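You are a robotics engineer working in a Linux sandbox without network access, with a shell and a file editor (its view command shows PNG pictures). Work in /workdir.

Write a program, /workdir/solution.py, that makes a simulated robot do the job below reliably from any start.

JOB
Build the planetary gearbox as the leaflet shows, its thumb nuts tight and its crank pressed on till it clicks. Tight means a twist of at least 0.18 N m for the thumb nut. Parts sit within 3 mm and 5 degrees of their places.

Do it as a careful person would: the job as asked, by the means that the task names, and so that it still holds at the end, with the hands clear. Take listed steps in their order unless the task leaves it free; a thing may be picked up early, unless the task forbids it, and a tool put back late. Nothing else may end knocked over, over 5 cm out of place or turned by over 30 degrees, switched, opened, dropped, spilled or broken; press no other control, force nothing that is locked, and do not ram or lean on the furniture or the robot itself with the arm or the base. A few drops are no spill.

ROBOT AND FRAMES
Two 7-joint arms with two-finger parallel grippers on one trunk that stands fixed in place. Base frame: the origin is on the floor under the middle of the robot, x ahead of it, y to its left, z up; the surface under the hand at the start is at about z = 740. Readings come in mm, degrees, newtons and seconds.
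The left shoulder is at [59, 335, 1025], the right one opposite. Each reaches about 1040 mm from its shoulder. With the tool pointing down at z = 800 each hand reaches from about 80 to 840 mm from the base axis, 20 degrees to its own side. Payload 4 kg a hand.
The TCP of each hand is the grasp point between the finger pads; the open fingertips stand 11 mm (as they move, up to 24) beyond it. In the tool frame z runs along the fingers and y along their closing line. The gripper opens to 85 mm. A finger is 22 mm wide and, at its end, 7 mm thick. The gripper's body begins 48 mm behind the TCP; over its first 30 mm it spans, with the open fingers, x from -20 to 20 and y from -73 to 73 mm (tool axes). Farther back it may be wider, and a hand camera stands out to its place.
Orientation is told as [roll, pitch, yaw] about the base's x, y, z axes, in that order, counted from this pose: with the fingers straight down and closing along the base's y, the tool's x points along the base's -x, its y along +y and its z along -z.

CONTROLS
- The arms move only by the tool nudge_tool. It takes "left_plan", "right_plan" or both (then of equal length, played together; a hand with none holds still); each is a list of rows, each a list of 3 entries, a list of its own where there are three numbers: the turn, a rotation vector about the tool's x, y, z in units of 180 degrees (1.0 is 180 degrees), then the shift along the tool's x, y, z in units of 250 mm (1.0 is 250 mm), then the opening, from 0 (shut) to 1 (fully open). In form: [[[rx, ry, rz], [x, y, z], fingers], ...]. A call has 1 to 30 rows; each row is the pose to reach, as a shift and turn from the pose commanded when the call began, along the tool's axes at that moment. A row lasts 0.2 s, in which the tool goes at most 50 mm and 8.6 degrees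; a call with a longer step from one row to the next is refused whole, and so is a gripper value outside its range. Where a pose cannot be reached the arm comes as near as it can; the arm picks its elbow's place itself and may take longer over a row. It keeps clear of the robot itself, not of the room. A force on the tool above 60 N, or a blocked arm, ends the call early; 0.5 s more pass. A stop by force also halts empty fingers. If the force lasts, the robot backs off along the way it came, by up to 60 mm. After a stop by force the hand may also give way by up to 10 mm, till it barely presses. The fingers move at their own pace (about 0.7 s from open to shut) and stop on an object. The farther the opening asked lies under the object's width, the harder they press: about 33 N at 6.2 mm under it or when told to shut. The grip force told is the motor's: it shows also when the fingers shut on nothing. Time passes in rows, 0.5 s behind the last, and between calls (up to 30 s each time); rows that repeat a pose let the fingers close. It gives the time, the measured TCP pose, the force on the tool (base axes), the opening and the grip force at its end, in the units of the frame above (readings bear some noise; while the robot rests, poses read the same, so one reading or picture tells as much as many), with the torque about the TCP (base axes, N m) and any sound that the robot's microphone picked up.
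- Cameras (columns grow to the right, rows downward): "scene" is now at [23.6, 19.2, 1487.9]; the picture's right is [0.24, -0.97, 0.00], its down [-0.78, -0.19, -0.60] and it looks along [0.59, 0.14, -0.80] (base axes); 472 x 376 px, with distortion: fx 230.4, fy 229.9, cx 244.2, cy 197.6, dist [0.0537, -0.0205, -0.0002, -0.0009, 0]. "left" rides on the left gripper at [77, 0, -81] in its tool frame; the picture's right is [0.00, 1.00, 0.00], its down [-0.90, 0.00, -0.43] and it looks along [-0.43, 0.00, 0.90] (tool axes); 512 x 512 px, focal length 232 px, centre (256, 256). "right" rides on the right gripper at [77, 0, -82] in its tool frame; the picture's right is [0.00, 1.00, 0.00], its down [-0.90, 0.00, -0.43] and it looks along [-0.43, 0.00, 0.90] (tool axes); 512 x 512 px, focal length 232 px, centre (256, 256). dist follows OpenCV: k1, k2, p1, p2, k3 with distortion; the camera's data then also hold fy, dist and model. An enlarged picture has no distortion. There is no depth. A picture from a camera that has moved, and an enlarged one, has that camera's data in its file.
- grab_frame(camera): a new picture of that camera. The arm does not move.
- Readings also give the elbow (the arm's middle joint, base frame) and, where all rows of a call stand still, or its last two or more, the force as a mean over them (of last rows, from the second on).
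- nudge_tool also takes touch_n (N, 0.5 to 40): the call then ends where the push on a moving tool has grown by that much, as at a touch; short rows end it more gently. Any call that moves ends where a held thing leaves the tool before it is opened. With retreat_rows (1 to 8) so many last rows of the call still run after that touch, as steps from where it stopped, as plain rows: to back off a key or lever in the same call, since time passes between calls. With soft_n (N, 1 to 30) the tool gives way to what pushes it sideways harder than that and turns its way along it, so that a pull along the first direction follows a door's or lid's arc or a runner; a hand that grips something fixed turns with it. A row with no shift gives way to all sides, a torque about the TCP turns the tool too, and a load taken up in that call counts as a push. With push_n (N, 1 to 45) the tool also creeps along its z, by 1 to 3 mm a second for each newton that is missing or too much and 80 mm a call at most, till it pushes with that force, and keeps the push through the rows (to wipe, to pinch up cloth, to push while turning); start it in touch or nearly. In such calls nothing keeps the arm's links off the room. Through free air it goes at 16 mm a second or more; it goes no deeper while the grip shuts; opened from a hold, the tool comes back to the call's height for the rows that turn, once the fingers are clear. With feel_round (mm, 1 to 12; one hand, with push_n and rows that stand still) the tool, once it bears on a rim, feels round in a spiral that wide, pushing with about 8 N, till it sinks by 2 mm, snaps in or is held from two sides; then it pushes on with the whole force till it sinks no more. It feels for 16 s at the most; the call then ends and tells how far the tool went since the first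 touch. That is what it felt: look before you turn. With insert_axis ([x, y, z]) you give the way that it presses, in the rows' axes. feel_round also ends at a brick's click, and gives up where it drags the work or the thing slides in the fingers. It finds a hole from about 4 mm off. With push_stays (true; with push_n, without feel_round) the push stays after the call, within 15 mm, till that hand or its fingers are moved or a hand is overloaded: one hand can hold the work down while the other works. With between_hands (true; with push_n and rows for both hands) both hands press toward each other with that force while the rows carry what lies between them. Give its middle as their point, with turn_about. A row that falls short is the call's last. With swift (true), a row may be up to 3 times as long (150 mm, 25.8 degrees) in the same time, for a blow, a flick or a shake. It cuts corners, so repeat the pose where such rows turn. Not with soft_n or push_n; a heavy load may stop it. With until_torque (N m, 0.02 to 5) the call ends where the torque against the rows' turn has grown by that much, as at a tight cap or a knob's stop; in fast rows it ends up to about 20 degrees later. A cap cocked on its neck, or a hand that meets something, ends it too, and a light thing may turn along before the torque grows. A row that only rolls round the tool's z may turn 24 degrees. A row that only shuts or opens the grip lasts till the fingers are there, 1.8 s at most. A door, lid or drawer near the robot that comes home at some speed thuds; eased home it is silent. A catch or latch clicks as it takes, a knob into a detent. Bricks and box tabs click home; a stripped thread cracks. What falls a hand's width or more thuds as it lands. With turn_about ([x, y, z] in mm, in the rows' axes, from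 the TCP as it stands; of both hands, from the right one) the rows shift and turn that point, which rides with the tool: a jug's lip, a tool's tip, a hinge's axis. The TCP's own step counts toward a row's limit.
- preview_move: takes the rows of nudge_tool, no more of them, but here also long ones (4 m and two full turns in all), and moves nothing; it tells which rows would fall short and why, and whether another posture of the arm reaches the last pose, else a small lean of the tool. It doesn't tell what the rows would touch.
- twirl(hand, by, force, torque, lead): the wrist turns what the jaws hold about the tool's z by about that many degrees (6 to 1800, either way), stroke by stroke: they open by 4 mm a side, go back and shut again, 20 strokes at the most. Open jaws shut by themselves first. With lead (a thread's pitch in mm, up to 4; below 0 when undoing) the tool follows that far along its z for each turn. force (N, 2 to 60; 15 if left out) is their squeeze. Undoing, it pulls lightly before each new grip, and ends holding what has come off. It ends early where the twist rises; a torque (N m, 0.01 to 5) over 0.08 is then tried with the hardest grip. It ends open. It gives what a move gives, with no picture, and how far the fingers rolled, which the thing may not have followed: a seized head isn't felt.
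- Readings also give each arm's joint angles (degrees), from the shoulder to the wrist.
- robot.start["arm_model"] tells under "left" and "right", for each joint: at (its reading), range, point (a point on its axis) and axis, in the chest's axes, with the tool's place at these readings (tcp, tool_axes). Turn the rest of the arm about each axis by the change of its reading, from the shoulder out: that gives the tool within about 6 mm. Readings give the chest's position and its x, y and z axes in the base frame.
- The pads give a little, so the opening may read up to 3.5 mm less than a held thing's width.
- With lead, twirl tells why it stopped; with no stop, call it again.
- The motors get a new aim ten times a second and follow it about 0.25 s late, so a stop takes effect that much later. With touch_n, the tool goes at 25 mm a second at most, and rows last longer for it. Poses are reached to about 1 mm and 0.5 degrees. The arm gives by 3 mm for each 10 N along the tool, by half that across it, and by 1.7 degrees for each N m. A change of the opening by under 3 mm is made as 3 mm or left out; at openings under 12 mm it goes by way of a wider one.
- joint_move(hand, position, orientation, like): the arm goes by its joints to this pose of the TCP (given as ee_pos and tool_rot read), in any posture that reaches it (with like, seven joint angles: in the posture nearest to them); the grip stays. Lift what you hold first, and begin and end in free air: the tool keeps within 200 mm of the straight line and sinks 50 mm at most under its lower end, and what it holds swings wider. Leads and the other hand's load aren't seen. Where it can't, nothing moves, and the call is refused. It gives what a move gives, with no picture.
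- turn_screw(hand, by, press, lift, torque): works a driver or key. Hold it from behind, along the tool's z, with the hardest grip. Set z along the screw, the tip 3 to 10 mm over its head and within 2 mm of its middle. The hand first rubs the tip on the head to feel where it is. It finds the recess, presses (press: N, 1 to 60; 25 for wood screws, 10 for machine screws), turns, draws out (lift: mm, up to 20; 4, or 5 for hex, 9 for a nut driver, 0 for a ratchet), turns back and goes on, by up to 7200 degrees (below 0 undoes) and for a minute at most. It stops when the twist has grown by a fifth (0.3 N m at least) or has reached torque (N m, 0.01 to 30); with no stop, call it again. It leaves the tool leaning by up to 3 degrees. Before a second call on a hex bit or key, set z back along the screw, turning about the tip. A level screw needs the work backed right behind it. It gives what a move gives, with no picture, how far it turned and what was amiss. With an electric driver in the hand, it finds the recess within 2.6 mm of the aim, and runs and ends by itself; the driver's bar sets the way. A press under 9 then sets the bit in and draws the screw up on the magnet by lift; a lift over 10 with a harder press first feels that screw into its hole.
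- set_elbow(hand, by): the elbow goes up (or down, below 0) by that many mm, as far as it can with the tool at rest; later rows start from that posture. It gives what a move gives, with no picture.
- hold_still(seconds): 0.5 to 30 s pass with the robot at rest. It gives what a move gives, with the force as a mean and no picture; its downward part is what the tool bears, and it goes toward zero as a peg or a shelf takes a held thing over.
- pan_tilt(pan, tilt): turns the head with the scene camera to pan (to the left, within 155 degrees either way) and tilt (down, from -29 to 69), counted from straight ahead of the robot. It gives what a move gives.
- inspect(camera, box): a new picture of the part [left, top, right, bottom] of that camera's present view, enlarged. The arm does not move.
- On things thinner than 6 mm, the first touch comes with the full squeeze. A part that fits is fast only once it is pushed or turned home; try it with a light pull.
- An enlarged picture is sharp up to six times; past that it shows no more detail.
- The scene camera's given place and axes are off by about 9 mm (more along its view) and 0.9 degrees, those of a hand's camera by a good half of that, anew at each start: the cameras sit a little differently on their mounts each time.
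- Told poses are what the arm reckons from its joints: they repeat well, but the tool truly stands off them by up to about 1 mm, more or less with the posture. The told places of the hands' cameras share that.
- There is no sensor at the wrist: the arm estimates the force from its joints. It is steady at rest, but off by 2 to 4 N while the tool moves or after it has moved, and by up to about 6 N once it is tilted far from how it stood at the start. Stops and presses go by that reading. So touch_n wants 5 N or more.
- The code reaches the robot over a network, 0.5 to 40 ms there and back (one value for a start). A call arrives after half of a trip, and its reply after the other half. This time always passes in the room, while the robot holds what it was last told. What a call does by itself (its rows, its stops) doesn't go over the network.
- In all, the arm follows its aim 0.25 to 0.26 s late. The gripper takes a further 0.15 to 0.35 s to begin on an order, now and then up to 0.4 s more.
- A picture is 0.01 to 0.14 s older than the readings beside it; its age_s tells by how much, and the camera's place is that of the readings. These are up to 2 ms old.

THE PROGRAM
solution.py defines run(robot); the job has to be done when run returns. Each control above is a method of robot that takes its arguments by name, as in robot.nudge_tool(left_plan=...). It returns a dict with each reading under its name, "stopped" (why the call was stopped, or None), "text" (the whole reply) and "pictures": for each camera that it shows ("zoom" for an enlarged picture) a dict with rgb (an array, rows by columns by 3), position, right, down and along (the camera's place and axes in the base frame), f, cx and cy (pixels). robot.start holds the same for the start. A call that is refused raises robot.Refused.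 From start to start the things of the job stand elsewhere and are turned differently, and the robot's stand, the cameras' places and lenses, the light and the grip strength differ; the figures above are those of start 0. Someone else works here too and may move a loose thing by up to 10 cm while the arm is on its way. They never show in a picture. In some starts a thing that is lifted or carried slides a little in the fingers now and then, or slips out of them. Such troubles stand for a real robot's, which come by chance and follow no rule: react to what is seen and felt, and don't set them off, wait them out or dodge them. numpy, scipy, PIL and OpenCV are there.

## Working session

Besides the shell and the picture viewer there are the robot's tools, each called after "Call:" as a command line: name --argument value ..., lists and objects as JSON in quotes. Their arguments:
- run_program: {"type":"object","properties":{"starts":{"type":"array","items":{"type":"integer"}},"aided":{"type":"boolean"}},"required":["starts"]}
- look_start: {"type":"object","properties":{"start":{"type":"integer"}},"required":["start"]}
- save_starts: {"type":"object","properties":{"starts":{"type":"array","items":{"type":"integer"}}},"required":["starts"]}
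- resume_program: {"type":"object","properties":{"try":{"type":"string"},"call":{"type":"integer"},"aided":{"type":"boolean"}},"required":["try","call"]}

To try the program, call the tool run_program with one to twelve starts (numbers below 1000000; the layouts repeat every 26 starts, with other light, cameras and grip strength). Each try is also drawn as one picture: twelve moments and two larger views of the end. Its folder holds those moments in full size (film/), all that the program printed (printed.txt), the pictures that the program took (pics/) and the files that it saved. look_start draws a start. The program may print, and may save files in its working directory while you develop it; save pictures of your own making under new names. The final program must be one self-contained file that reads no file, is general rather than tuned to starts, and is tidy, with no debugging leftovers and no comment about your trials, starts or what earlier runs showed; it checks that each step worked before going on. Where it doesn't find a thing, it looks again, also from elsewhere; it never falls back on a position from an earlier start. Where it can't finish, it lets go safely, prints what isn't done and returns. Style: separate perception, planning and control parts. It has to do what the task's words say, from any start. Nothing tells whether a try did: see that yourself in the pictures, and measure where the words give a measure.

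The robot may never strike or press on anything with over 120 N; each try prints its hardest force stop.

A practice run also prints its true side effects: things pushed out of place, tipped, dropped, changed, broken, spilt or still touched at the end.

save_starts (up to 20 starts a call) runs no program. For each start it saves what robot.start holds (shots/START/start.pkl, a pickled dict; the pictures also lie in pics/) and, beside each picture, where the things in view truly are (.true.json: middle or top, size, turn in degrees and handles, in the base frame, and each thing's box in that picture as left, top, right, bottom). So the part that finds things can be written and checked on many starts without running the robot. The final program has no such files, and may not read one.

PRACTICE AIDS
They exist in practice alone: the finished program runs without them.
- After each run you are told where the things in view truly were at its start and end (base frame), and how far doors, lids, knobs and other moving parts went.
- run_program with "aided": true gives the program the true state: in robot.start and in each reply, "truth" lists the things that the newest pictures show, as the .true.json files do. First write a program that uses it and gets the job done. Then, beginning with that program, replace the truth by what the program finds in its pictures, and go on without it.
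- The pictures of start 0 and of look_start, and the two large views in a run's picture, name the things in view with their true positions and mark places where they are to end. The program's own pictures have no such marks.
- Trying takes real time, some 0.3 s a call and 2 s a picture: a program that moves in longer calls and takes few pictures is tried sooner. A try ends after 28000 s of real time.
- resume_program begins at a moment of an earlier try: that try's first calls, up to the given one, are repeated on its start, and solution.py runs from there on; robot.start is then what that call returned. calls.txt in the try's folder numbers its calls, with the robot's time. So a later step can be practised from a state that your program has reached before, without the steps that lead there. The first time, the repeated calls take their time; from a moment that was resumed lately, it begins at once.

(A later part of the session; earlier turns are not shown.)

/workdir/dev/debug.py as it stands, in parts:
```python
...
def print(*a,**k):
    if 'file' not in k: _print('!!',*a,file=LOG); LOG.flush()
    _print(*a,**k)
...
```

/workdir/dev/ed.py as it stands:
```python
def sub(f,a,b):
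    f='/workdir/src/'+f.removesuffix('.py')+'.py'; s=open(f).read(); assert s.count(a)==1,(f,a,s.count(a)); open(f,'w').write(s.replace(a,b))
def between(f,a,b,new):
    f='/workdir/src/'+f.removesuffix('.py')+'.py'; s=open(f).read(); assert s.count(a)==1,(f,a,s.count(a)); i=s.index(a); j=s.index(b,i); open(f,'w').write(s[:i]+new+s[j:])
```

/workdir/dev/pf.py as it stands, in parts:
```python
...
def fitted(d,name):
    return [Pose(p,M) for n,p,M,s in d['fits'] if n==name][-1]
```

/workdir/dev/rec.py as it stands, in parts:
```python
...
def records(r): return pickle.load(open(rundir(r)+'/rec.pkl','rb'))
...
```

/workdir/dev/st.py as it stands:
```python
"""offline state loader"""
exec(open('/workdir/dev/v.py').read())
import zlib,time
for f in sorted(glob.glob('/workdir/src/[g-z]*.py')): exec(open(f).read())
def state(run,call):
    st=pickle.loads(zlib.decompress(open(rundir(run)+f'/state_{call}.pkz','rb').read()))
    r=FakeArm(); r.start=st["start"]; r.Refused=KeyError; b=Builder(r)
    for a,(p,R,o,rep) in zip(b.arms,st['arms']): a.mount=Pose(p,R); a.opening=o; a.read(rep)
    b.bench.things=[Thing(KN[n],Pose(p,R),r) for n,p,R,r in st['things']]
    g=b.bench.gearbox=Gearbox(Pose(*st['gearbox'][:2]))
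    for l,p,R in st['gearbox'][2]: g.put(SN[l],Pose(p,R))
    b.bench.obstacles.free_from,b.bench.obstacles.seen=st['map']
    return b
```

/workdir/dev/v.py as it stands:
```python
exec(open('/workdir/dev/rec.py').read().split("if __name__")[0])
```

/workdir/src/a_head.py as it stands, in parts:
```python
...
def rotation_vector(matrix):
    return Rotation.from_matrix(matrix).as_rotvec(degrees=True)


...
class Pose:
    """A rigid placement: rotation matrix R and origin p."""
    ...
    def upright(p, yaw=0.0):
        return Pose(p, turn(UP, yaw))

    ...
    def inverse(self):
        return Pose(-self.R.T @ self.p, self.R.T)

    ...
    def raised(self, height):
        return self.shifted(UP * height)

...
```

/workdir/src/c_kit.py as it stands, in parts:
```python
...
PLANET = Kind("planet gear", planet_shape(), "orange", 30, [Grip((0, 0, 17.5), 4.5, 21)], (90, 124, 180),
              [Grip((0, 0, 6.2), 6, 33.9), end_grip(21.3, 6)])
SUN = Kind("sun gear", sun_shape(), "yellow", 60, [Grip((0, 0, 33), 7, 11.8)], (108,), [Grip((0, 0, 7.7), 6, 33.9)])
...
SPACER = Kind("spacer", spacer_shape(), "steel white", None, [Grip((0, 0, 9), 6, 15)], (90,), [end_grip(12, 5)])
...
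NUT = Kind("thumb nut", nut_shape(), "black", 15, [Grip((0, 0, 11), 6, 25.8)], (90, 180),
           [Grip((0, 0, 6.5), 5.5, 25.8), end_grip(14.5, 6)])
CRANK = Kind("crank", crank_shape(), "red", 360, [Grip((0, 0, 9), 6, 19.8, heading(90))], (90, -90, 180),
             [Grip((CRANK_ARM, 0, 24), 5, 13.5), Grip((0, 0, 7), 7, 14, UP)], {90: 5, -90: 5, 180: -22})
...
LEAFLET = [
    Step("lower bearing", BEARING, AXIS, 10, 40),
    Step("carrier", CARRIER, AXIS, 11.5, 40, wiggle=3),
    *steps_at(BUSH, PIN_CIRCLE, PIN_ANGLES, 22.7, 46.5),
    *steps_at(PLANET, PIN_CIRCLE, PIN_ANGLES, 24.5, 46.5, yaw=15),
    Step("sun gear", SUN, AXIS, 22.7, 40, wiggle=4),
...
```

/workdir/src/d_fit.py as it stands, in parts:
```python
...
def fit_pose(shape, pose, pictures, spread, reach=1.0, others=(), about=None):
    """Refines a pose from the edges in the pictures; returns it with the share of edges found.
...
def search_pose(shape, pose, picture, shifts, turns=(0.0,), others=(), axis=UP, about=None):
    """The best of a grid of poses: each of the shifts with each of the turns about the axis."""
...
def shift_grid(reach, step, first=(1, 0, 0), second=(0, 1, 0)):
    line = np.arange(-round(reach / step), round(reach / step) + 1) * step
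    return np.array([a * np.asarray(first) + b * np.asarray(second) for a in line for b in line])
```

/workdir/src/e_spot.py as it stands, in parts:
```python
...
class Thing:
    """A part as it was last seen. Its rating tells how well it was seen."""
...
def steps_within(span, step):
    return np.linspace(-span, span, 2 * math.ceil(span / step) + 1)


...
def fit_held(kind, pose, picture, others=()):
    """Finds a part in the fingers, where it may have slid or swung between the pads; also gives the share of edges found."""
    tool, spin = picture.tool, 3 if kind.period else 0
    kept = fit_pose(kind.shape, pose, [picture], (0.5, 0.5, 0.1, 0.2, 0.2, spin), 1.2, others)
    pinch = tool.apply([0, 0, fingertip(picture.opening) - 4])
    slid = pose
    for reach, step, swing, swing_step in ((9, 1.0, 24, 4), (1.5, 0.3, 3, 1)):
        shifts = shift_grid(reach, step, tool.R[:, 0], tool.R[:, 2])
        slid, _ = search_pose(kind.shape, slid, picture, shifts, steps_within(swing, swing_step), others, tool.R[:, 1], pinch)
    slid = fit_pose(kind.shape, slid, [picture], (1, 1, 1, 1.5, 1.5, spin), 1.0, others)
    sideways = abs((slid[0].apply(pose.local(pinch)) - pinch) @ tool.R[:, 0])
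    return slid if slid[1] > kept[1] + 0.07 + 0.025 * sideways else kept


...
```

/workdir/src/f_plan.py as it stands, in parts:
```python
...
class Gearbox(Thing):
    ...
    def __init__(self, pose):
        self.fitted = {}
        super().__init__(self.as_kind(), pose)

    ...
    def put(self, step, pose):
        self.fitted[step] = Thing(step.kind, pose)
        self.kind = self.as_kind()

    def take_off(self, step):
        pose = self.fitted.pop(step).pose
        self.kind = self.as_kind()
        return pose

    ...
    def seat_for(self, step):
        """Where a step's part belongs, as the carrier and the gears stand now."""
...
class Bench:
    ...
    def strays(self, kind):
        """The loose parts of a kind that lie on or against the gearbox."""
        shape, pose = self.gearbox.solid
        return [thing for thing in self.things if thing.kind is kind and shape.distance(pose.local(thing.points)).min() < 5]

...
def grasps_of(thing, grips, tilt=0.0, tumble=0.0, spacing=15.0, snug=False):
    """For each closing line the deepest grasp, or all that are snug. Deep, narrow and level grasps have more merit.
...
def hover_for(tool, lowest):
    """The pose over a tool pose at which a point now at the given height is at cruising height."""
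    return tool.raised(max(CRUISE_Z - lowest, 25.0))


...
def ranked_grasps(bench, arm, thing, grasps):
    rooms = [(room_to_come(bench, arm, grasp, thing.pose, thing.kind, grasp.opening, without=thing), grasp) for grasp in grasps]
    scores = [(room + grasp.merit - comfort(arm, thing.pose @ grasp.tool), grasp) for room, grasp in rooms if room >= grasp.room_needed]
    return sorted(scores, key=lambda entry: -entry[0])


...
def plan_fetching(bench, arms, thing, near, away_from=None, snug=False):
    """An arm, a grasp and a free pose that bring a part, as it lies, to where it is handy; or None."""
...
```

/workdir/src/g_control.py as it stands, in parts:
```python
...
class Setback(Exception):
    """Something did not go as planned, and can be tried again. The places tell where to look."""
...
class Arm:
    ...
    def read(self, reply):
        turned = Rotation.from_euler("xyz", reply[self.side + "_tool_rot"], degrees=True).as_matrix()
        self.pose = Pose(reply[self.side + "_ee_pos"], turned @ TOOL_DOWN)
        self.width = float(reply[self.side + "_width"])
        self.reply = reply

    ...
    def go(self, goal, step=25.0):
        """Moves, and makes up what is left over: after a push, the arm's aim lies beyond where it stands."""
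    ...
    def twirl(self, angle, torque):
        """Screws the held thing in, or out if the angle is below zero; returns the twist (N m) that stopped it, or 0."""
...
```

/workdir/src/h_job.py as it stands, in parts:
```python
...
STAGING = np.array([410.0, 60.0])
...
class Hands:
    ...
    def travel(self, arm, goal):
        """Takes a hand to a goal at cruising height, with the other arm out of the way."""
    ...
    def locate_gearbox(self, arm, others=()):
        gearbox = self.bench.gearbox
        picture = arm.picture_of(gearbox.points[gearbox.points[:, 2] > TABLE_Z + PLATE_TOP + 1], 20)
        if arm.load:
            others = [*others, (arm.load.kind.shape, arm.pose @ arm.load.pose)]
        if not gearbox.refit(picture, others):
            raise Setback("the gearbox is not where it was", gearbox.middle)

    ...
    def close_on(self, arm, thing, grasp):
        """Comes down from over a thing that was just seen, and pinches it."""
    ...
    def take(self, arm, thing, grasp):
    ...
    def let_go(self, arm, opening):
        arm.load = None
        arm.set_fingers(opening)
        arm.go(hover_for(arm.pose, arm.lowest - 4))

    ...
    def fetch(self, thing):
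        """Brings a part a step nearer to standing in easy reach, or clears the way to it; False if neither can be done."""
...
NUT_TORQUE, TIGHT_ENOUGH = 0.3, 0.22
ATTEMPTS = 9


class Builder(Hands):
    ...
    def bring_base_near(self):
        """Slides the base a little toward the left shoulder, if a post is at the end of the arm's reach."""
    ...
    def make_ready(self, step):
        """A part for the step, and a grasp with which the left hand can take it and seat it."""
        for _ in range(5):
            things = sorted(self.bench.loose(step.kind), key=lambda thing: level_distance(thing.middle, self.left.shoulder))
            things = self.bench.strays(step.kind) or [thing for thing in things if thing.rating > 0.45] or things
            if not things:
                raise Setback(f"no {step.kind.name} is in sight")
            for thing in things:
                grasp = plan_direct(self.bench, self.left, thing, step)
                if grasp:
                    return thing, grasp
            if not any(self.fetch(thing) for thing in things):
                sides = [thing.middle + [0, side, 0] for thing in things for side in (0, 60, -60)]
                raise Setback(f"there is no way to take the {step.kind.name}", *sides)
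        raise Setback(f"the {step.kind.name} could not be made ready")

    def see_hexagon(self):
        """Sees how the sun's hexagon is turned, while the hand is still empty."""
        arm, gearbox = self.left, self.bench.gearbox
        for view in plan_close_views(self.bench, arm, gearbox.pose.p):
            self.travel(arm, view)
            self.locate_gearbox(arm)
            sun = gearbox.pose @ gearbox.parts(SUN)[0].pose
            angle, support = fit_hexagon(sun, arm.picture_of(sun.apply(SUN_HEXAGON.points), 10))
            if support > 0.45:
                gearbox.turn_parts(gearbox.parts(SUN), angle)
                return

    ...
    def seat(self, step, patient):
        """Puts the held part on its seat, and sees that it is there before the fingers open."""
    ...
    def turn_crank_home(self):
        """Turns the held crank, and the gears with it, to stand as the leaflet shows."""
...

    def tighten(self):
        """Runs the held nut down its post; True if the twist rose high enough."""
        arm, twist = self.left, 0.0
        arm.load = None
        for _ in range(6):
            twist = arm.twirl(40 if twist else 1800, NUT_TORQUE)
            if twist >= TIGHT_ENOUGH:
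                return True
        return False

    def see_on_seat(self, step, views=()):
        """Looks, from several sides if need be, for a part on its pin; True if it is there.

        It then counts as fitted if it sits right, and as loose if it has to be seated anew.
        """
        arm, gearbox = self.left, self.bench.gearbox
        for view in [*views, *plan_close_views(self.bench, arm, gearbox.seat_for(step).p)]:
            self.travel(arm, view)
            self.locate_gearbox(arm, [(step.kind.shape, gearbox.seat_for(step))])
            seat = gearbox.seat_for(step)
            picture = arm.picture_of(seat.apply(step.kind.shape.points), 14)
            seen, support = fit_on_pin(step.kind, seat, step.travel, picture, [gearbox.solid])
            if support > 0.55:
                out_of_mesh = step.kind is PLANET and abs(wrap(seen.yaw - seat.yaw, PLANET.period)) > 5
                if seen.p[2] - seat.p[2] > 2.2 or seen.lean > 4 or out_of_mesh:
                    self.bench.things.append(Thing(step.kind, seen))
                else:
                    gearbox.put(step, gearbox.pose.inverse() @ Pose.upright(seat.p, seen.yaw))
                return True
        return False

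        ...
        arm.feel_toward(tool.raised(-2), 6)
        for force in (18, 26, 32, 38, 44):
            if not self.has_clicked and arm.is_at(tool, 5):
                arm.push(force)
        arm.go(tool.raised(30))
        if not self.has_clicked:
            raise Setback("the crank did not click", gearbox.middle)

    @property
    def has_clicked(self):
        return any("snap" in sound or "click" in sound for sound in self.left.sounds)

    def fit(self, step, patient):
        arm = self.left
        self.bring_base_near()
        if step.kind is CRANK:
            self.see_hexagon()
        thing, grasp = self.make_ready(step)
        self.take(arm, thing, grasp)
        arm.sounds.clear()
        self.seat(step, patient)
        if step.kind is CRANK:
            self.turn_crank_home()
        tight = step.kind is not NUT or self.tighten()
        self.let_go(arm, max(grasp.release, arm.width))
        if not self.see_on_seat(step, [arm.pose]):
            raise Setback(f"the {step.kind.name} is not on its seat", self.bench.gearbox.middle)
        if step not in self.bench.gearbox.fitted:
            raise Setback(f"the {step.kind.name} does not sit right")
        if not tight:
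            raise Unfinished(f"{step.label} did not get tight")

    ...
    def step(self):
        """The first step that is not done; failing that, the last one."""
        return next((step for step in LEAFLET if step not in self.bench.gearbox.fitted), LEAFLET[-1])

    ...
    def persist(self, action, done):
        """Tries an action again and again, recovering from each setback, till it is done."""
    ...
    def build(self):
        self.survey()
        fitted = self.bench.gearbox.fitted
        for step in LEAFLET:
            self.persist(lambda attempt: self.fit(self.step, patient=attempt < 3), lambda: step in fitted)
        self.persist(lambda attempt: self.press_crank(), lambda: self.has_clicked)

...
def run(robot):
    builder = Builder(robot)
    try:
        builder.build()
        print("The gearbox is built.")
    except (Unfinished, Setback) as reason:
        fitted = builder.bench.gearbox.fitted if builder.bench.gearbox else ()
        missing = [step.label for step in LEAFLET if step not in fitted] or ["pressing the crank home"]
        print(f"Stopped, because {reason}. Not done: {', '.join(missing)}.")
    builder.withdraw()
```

View /workdir/pics/sheet.png

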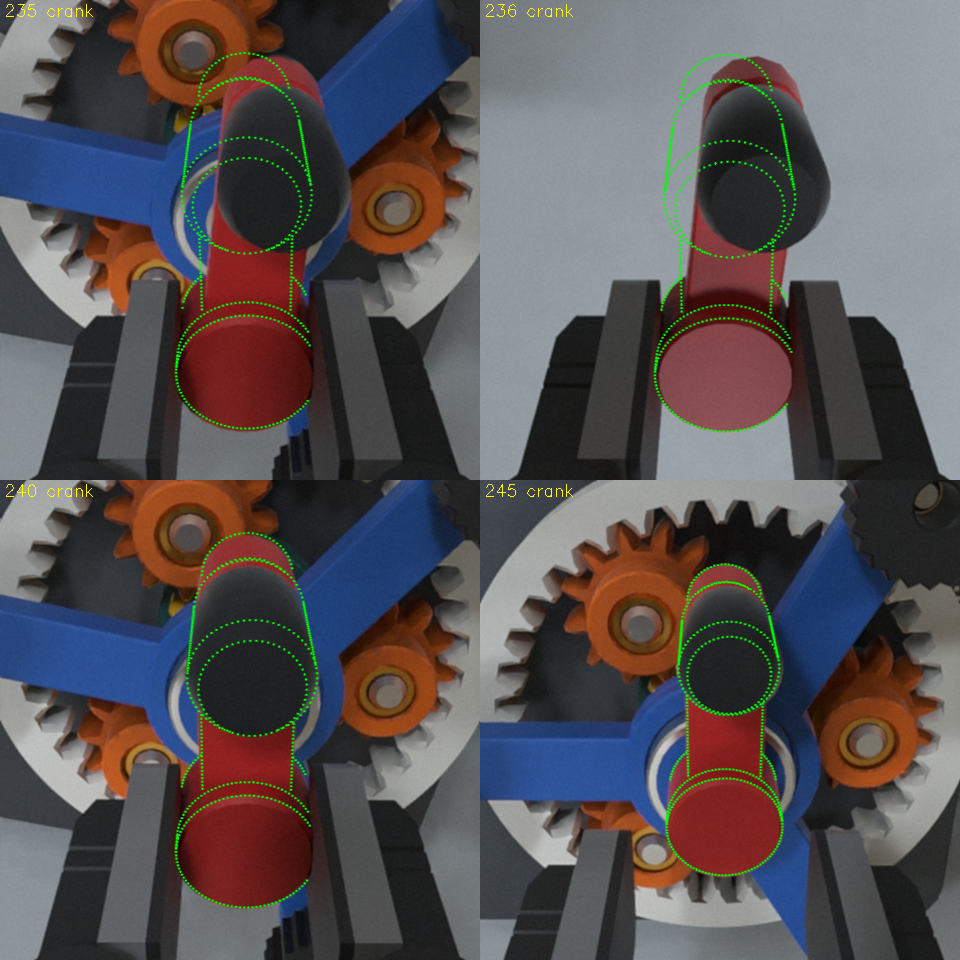

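```bash
cd /workdir && cat > /tmp/e2.py <<'E'
exec(open('/workdir/dev/ed.py').read())
sub('e_spot','''    kept = fit_pose(kind.shape, pose, [picture], (0.5, 0.5, 0.1, 0.2, 0.2, spin), 1.2, others)
''','''    kept = fit_pose(kind.shape, pose, [picture], (0.5, 0.5, 0.1, 0.2, 0.2, spin), 1.2, others)
    if kept[1] < 0.6 and kind in (PLANET, SUN, CRANK) and pose.lean < 10:
        rolled, _ = search_pose(kind.shape, pose, picture, shift_grid(1, 0.5), steps_within(15, 1.5), others, pose.R[:, 2])
        rolled = fit_pose(kind.shape, rolled, [picture], (0.5, 0.5, 0.1, 0.2, 0.2, spin), 1.2, others)
        kept = rolled if rolled[1] > kept[1] + 0.15 else kept
''')
sub('e_spot',"where it may have slid or swung between the pads","where it may have rolled, slid or swung between the pads")
sub('f_plan','''        self.fitted = {}
''','''        self.fitted, self.tightened = {}, set()
''')
sub('f_plan','''    def take_off(self, step):''','''    def has_done(self, step):
        return step in (self.tightened if step.kind is NUT else self.fitted)

    def take_off(self, step):''')
sub('h_job','''            if not any(self.fetch(thing) for thing in things):
                sides =''','''            if not any(self.fetch(thing) for thing in things):
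                if self.bench.strays(step.kind) and self.dig_out(things[0]):
                    raise Setback(f"parts were taken off again to get at the {step.kind.name}")
                sides =''')
sub('h_job','''    def see_hexagon(self):''','''    def dig_out(self, stray):
        """Takes parts off again, the last one first, till one that has fallen among them is fetched; False if that can't be."""
        gearbox = self.bench.gearbox
        for step in sorted(gearbox.fitted, key=LEAFLET.index, reverse=True):
            if step.kind is NUT:
                break
            part = Thing(step.kind, gearbox.pose @ gearbox.take_off(step))
            self.bench.things.append(part)
            if not self.fetch(part):
                break
            if self.fetch(stray):
                return True
        return False

    def see_hexagon(self):''')
between('h_job','    def tighten(self):','    def see_on_seat','''    def grip_on_post(self, step):
        """Pinches a nut that is on its post already."""
        arm, gearbox = self.left, self.bench.gearbox
        nut = Thing(NUT, gearbox.seat_for(step))
        grasps = ranked_grasps(self.bench, arm, nut, grasps_of(nut, NUT.grips))
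        if not grasps:
            raise Setback("there is no room for the fingers at the thumb nut", gearbox.middle)
        grasp = grasps[0][1]
        arm.opening = grasp.opening
        self.travel(arm, hover_for(nut.pose @ grasp.tool, nut.pose.p[2]))
        self.locate_gearbox(arm)
        self.close_on(arm, Thing(NUT, gearbox.seat_for(step)), grasp)
        return grasp

    def tighten(self, step, grasp):
        """Runs the nut between the fingers down its post; True if the twist rose high enough."""
        arm, twist = self.left, 0.0
        arm.load = None
        height = (self.bench.gearbox.seat_for(step) @ grasp.tool).p[2]
        for _ in range(6):
            twist = arm.twirl(40 if twist else 1800, NUT_TORQUE)
            if twist >= TIGHT_ENOUGH:
                return True
            arm.go(arm.pose.raised(height - arm.pose.p[2]))
        return False

''')
sub('h_job','''        It then counts as fitted if it sits right, and as loose if it has to be seated anew.
        """''','''        It then counts as fitted if it sits right or is on its thread, and as loose if it has to be seated anew.
        """''')
sub('h_job','''                if seen.p[2] - seat.p[2] > 2.2 or seen.lean > 4 or out_of_mesh:
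                    self.bench.things.append(Thing(step.kind, seen))
                else:
                    gearbox.put(step, gearbox.pose.inverse() @ Pose.upright(seat.p, seen.yaw))
''','''                above = seen.p[2] - seat.p[2]
                if step.kind is NUT and (above < 5 or seen.lean < 4):
                    gearbox.put(step, gearbox.pose.inverse() @ Pose.upright(seen.p, seen.yaw))
                elif above < SEATED and seen.lean < 4 and not out_of_mesh:
                    gearbox.put(step, gearbox.pose.inverse() @ Pose.upright(seat.p, seen.yaw))
                else:
                    self.bench.things.append(Thing(step.kind, seen))
''')
sub('h_job',"ATTEMPTS = 9\n","SEATED = 2.2\nATTEMPTS = 9\n")
between('h_job','    def fit(self, step, patient):','    @property\n    def step(self)','''    def place(self, step, patient):
        """Takes a part for the step and seats it; returns the grasp in which it is still held."""
        self.bring_base_near()
        if step.kind is CRANK:
            self.see_hexagon()
        thing, grasp = self.make_ready(step)
        self.take(self.left, thing, grasp)
        self.left.sounds.clear()
        self.seat(step, patient)
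        if step.kind is CRANK:
            self.turn_crank_home()
        return grasp

    def fit(self, step, patient):
        """Does one step of the leaflet, and sees that it worked."""
        arm, gearbox = self.left, self.bench.gearbox
        if step in gearbox.fitted:
            grasp = self.grip_on_post(step)
            gearbox.take_off(step)
        else:
            grasp = self.place(step, patient)
        tight = step.kind is NUT and self.tighten(step, grasp)
        self.let_go(arm, max(grasp.release, arm.width))
        if not self.see_on_seat(step, [arm.pose]):
            raise Setback(f"the {step.kind.name} is not on its seat", gearbox.middle)
        if step not in gearbox.fitted or gearbox.fitted[step].pose.p[2] > step.seat.p[2] + SEATED:
            raise Setback(f"the {step.kind.name} does not sit right")
        if tight:
            gearbox.tightened.add(step)
        elif step.kind is NUT:
            raise Setback("the thumb nut did not get tight")

''')
sub('h_job',"if step not in self.bench.gearbox.fitted), LEAFLET[-1])","if not self.bench.gearbox.has_done(step)), LEAFLET[-1])")
sub('h_job','''        fitted = self.bench.gearbox.fitted
        for step in LEAFLET:
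            self.persist(lambda attempt: self.fit(self.step, patient=attempt < 3), lambda: step in fitted)''',
'''        for step in LEAFLET:
            self.persist(lambda attempt: self.fit(self.step, patient=attempt < 3), lambda: self.bench.gearbox.has_done(step))''')
sub('h_job','''        fitted = builder.bench.gearbox.fitted if builder.bench.gearbox else ()
        missing = [step.label for step in LEAFLET if step not in fitted] or ["pressing the crank home"]''',
'''        gearbox = builder.bench.gearbox
        missing = [step.label for step in LEAFLET if not (gearbox and gearbox.has_done(step))] or ["pressing the crank home"]''')
for f in ('debug','st'):
    s=open(f'/workdir/dev/{f}.py').read()
    s=s.replace("    for l,p,R in st['gearbox'][2]: g.put(SN[l],Pose(p,R))\n","    for l,p,R in st['gearbox'][2]: g.put(SN[l],Pose(p,R))\n    g.tightened={s for s in g.fitted if s.kind is NUT and s.label!=st['step']}\n")
    open(f'/workdir/dev/{f}.py','w').write(s)
E
python3 /tmp/e2.py; cat > /tmp/t4.py <<'E'
exec(open('/workdir/dev/st.py').read())
R=records('035_start30')
for i in (235,236,240):
    d=R[i]; p=pic(d); exp=Pose(*d['tool'])@Pose(*d['load'][1:])
    q,s=fit_held(CRANK,exp,p); print(i,round(s,2),q.yaw-exp.yaw)
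b=state('035_start28',557); g=b.bench.gearbox; B=b.bench
stray=B.strays(SPACER)[0]
for step in sorted(g.fitted,key=LEAFLET.index,reverse=True)[:5]:
    part=Thing(step.kind,g.pose@g.take_off(step)); B.things.append(part)
    t=time.time(); pl=plan_fetching(B,b.arms,part,STAGING) or plan_fetching(B,b.arms,part,STAGING,snug=True)
    print(step.label,pl and (pl[0].side,pl[1].room_needed,round((part.pose@pl[1].tool).lean),pl[2].p),round(time.time()-t)); part.pose=pl[2]
    t=time.time(); pl=plan_fetching(B,b.arms,stray,STAGING) or plan_fetching(B,b.arms,stray,STAGING,snug=True)
    print('  stray',pl and (pl[0].side,pl[1].room_needed,round((stray.pose@pl[1].tool).lean),pl[2].p),round(time.time()-t))
    if pl: break
E
OMP_NUM_THREADS=1 timeout 560 python3 -u /tmp/t4.py
```

```text
235 0.7 -5.5921727378936765
236 0.71 -5.159489002223438
240 0.59 0.6593840787503353
spacer 1 ('right', 1.2, 180, array([370.,  40., 740.])) 3
  stray None 17
ring gear ('left', 1.2, 147, array([374.64, 193.54, 740.  ])) 4
  stray None 13
sun gear ('right', 1.2, 180, array([370., -40., 740.])) 3
  stray None 12
planet gear 3 ('left', 1.2, 180, array([450., -80., 740.])) 1
  stray ('left', -1.5, 180, array([410., 120., 740.])) 12
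```

```bash
cd /workdir && cat > /tmp/t5.py <<'E'
exec(open('/workdir/dev/st.py').read())
R=records('035_start30')
_fp=fit_pose
def fit_pose(*a,**k):
    r=_fp(*a,**k); print('   ',round(r[1],2),r[0].p-exp.p,rotation_vector(r[0].R@exp.R.T)); return r
for i in (240,242):
    d=R[i]; p=pic(d); exp=Pose(*d['tool'])@Pose(*d['load'][1:])
    q,s=fit_held(CRANK,exp,p); print(i,round(s,2),q.yaw-exp.yaw)
E
OMP_NUM_THREADS=1 timeout 560 python3 -u /tmp/t5.py; sed -n '/^def fit_held/,/^def fit_on_pin/p' src/e_spot.py
```

```text
    0.59 [ 0.72  0.35 -0.1 ] [0.18 0.02 0.66]
    0.59 [ 0.72  0.36 -0.09] [0.18 0.02 0.51]
    0.56 [0.31 1.94 0.85] [6.18 0.4  0.36]
240 0.59 0.6593840787503353
    0.75 [-0.08  0.   -0.  ] [ 0.02  0.01 -0.21]
    0.76 [-0.11  0.    0.01] [ 0.01  0.16 -0.17]
242 0.75 -0.20695030775620182
def fit_held(kind, pose, picture, others=()):
    """Finds a part in the fingers, where it may have rolled, slid or swung between the pads; also gives the share of edges found."""
    tool, spin = picture.tool, 3 if kind.period else 0
    kept = fit_pose(kind.shape, pose, [picture], (0.5, 0.5, 0.1, 0.2, 0.2, spin), 1.2, others)
    if kept[1] < 0.6 and kind in (PLANET, SUN, CRANK) and pose.lean < 10:
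        rolled, _ = search_pose(kind.shape, pose, picture, shift_grid(1, 0.5), steps_within(15, 1.5), others, pose.R[:, 2])
        rolled = fit_pose(kind.shape, rolled, [picture], (0.5, 0.5, 0.1, 0.2, 0.2, spin), 1.2, others)
        kept = rolled if rolled[1] > kept[1] + 0.15 else kept
    pinch = tool.apply([0, 0, fingertip(picture.opening) - 4])
    slid = pose
    for reach, step, swing, swing_step in ((9, 1.0, 24, 4), (1.5, 0.3, 3, 1)):
        shifts = shift_grid(reach, step, tool.R[:, 0], tool.R[:, 2])
        slid, _ = search_pose(kind.shape, slid, picture, shifts, steps_within(swing, swing_step), others, tool.R[:, 1], pinch)
    slid = fit_pose(kind.shape, slid, [picture], (1, 1, 1, 1.5, 1.5, spin), 1.0, others)
    sideways = abs((slid[0].apply(pose.local(pinch)) - pinch) @ tool.R[:, 0])
    return slid if slid[1] > kept[1] + 0.07 + 0.025 * sideways else kept


def fit_on_pin(kind, seat, travel, picture, others):
```

```bash
cd /workdir && ls && wc -l src/*.py
```

```text
__pycache__
dev
pics
runs
shots
solution.py
src
start0
   130 src/a_head.py
   198 src/b_solids.py
   245 src/c_kit.py
   175 src/d_fit.py
   329 src/e_spot.py
   125 src/e_stray.py
   498 src/f_plan.py
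   147 src/g_control.py
   585 src/h_job.py
  2432 total
```

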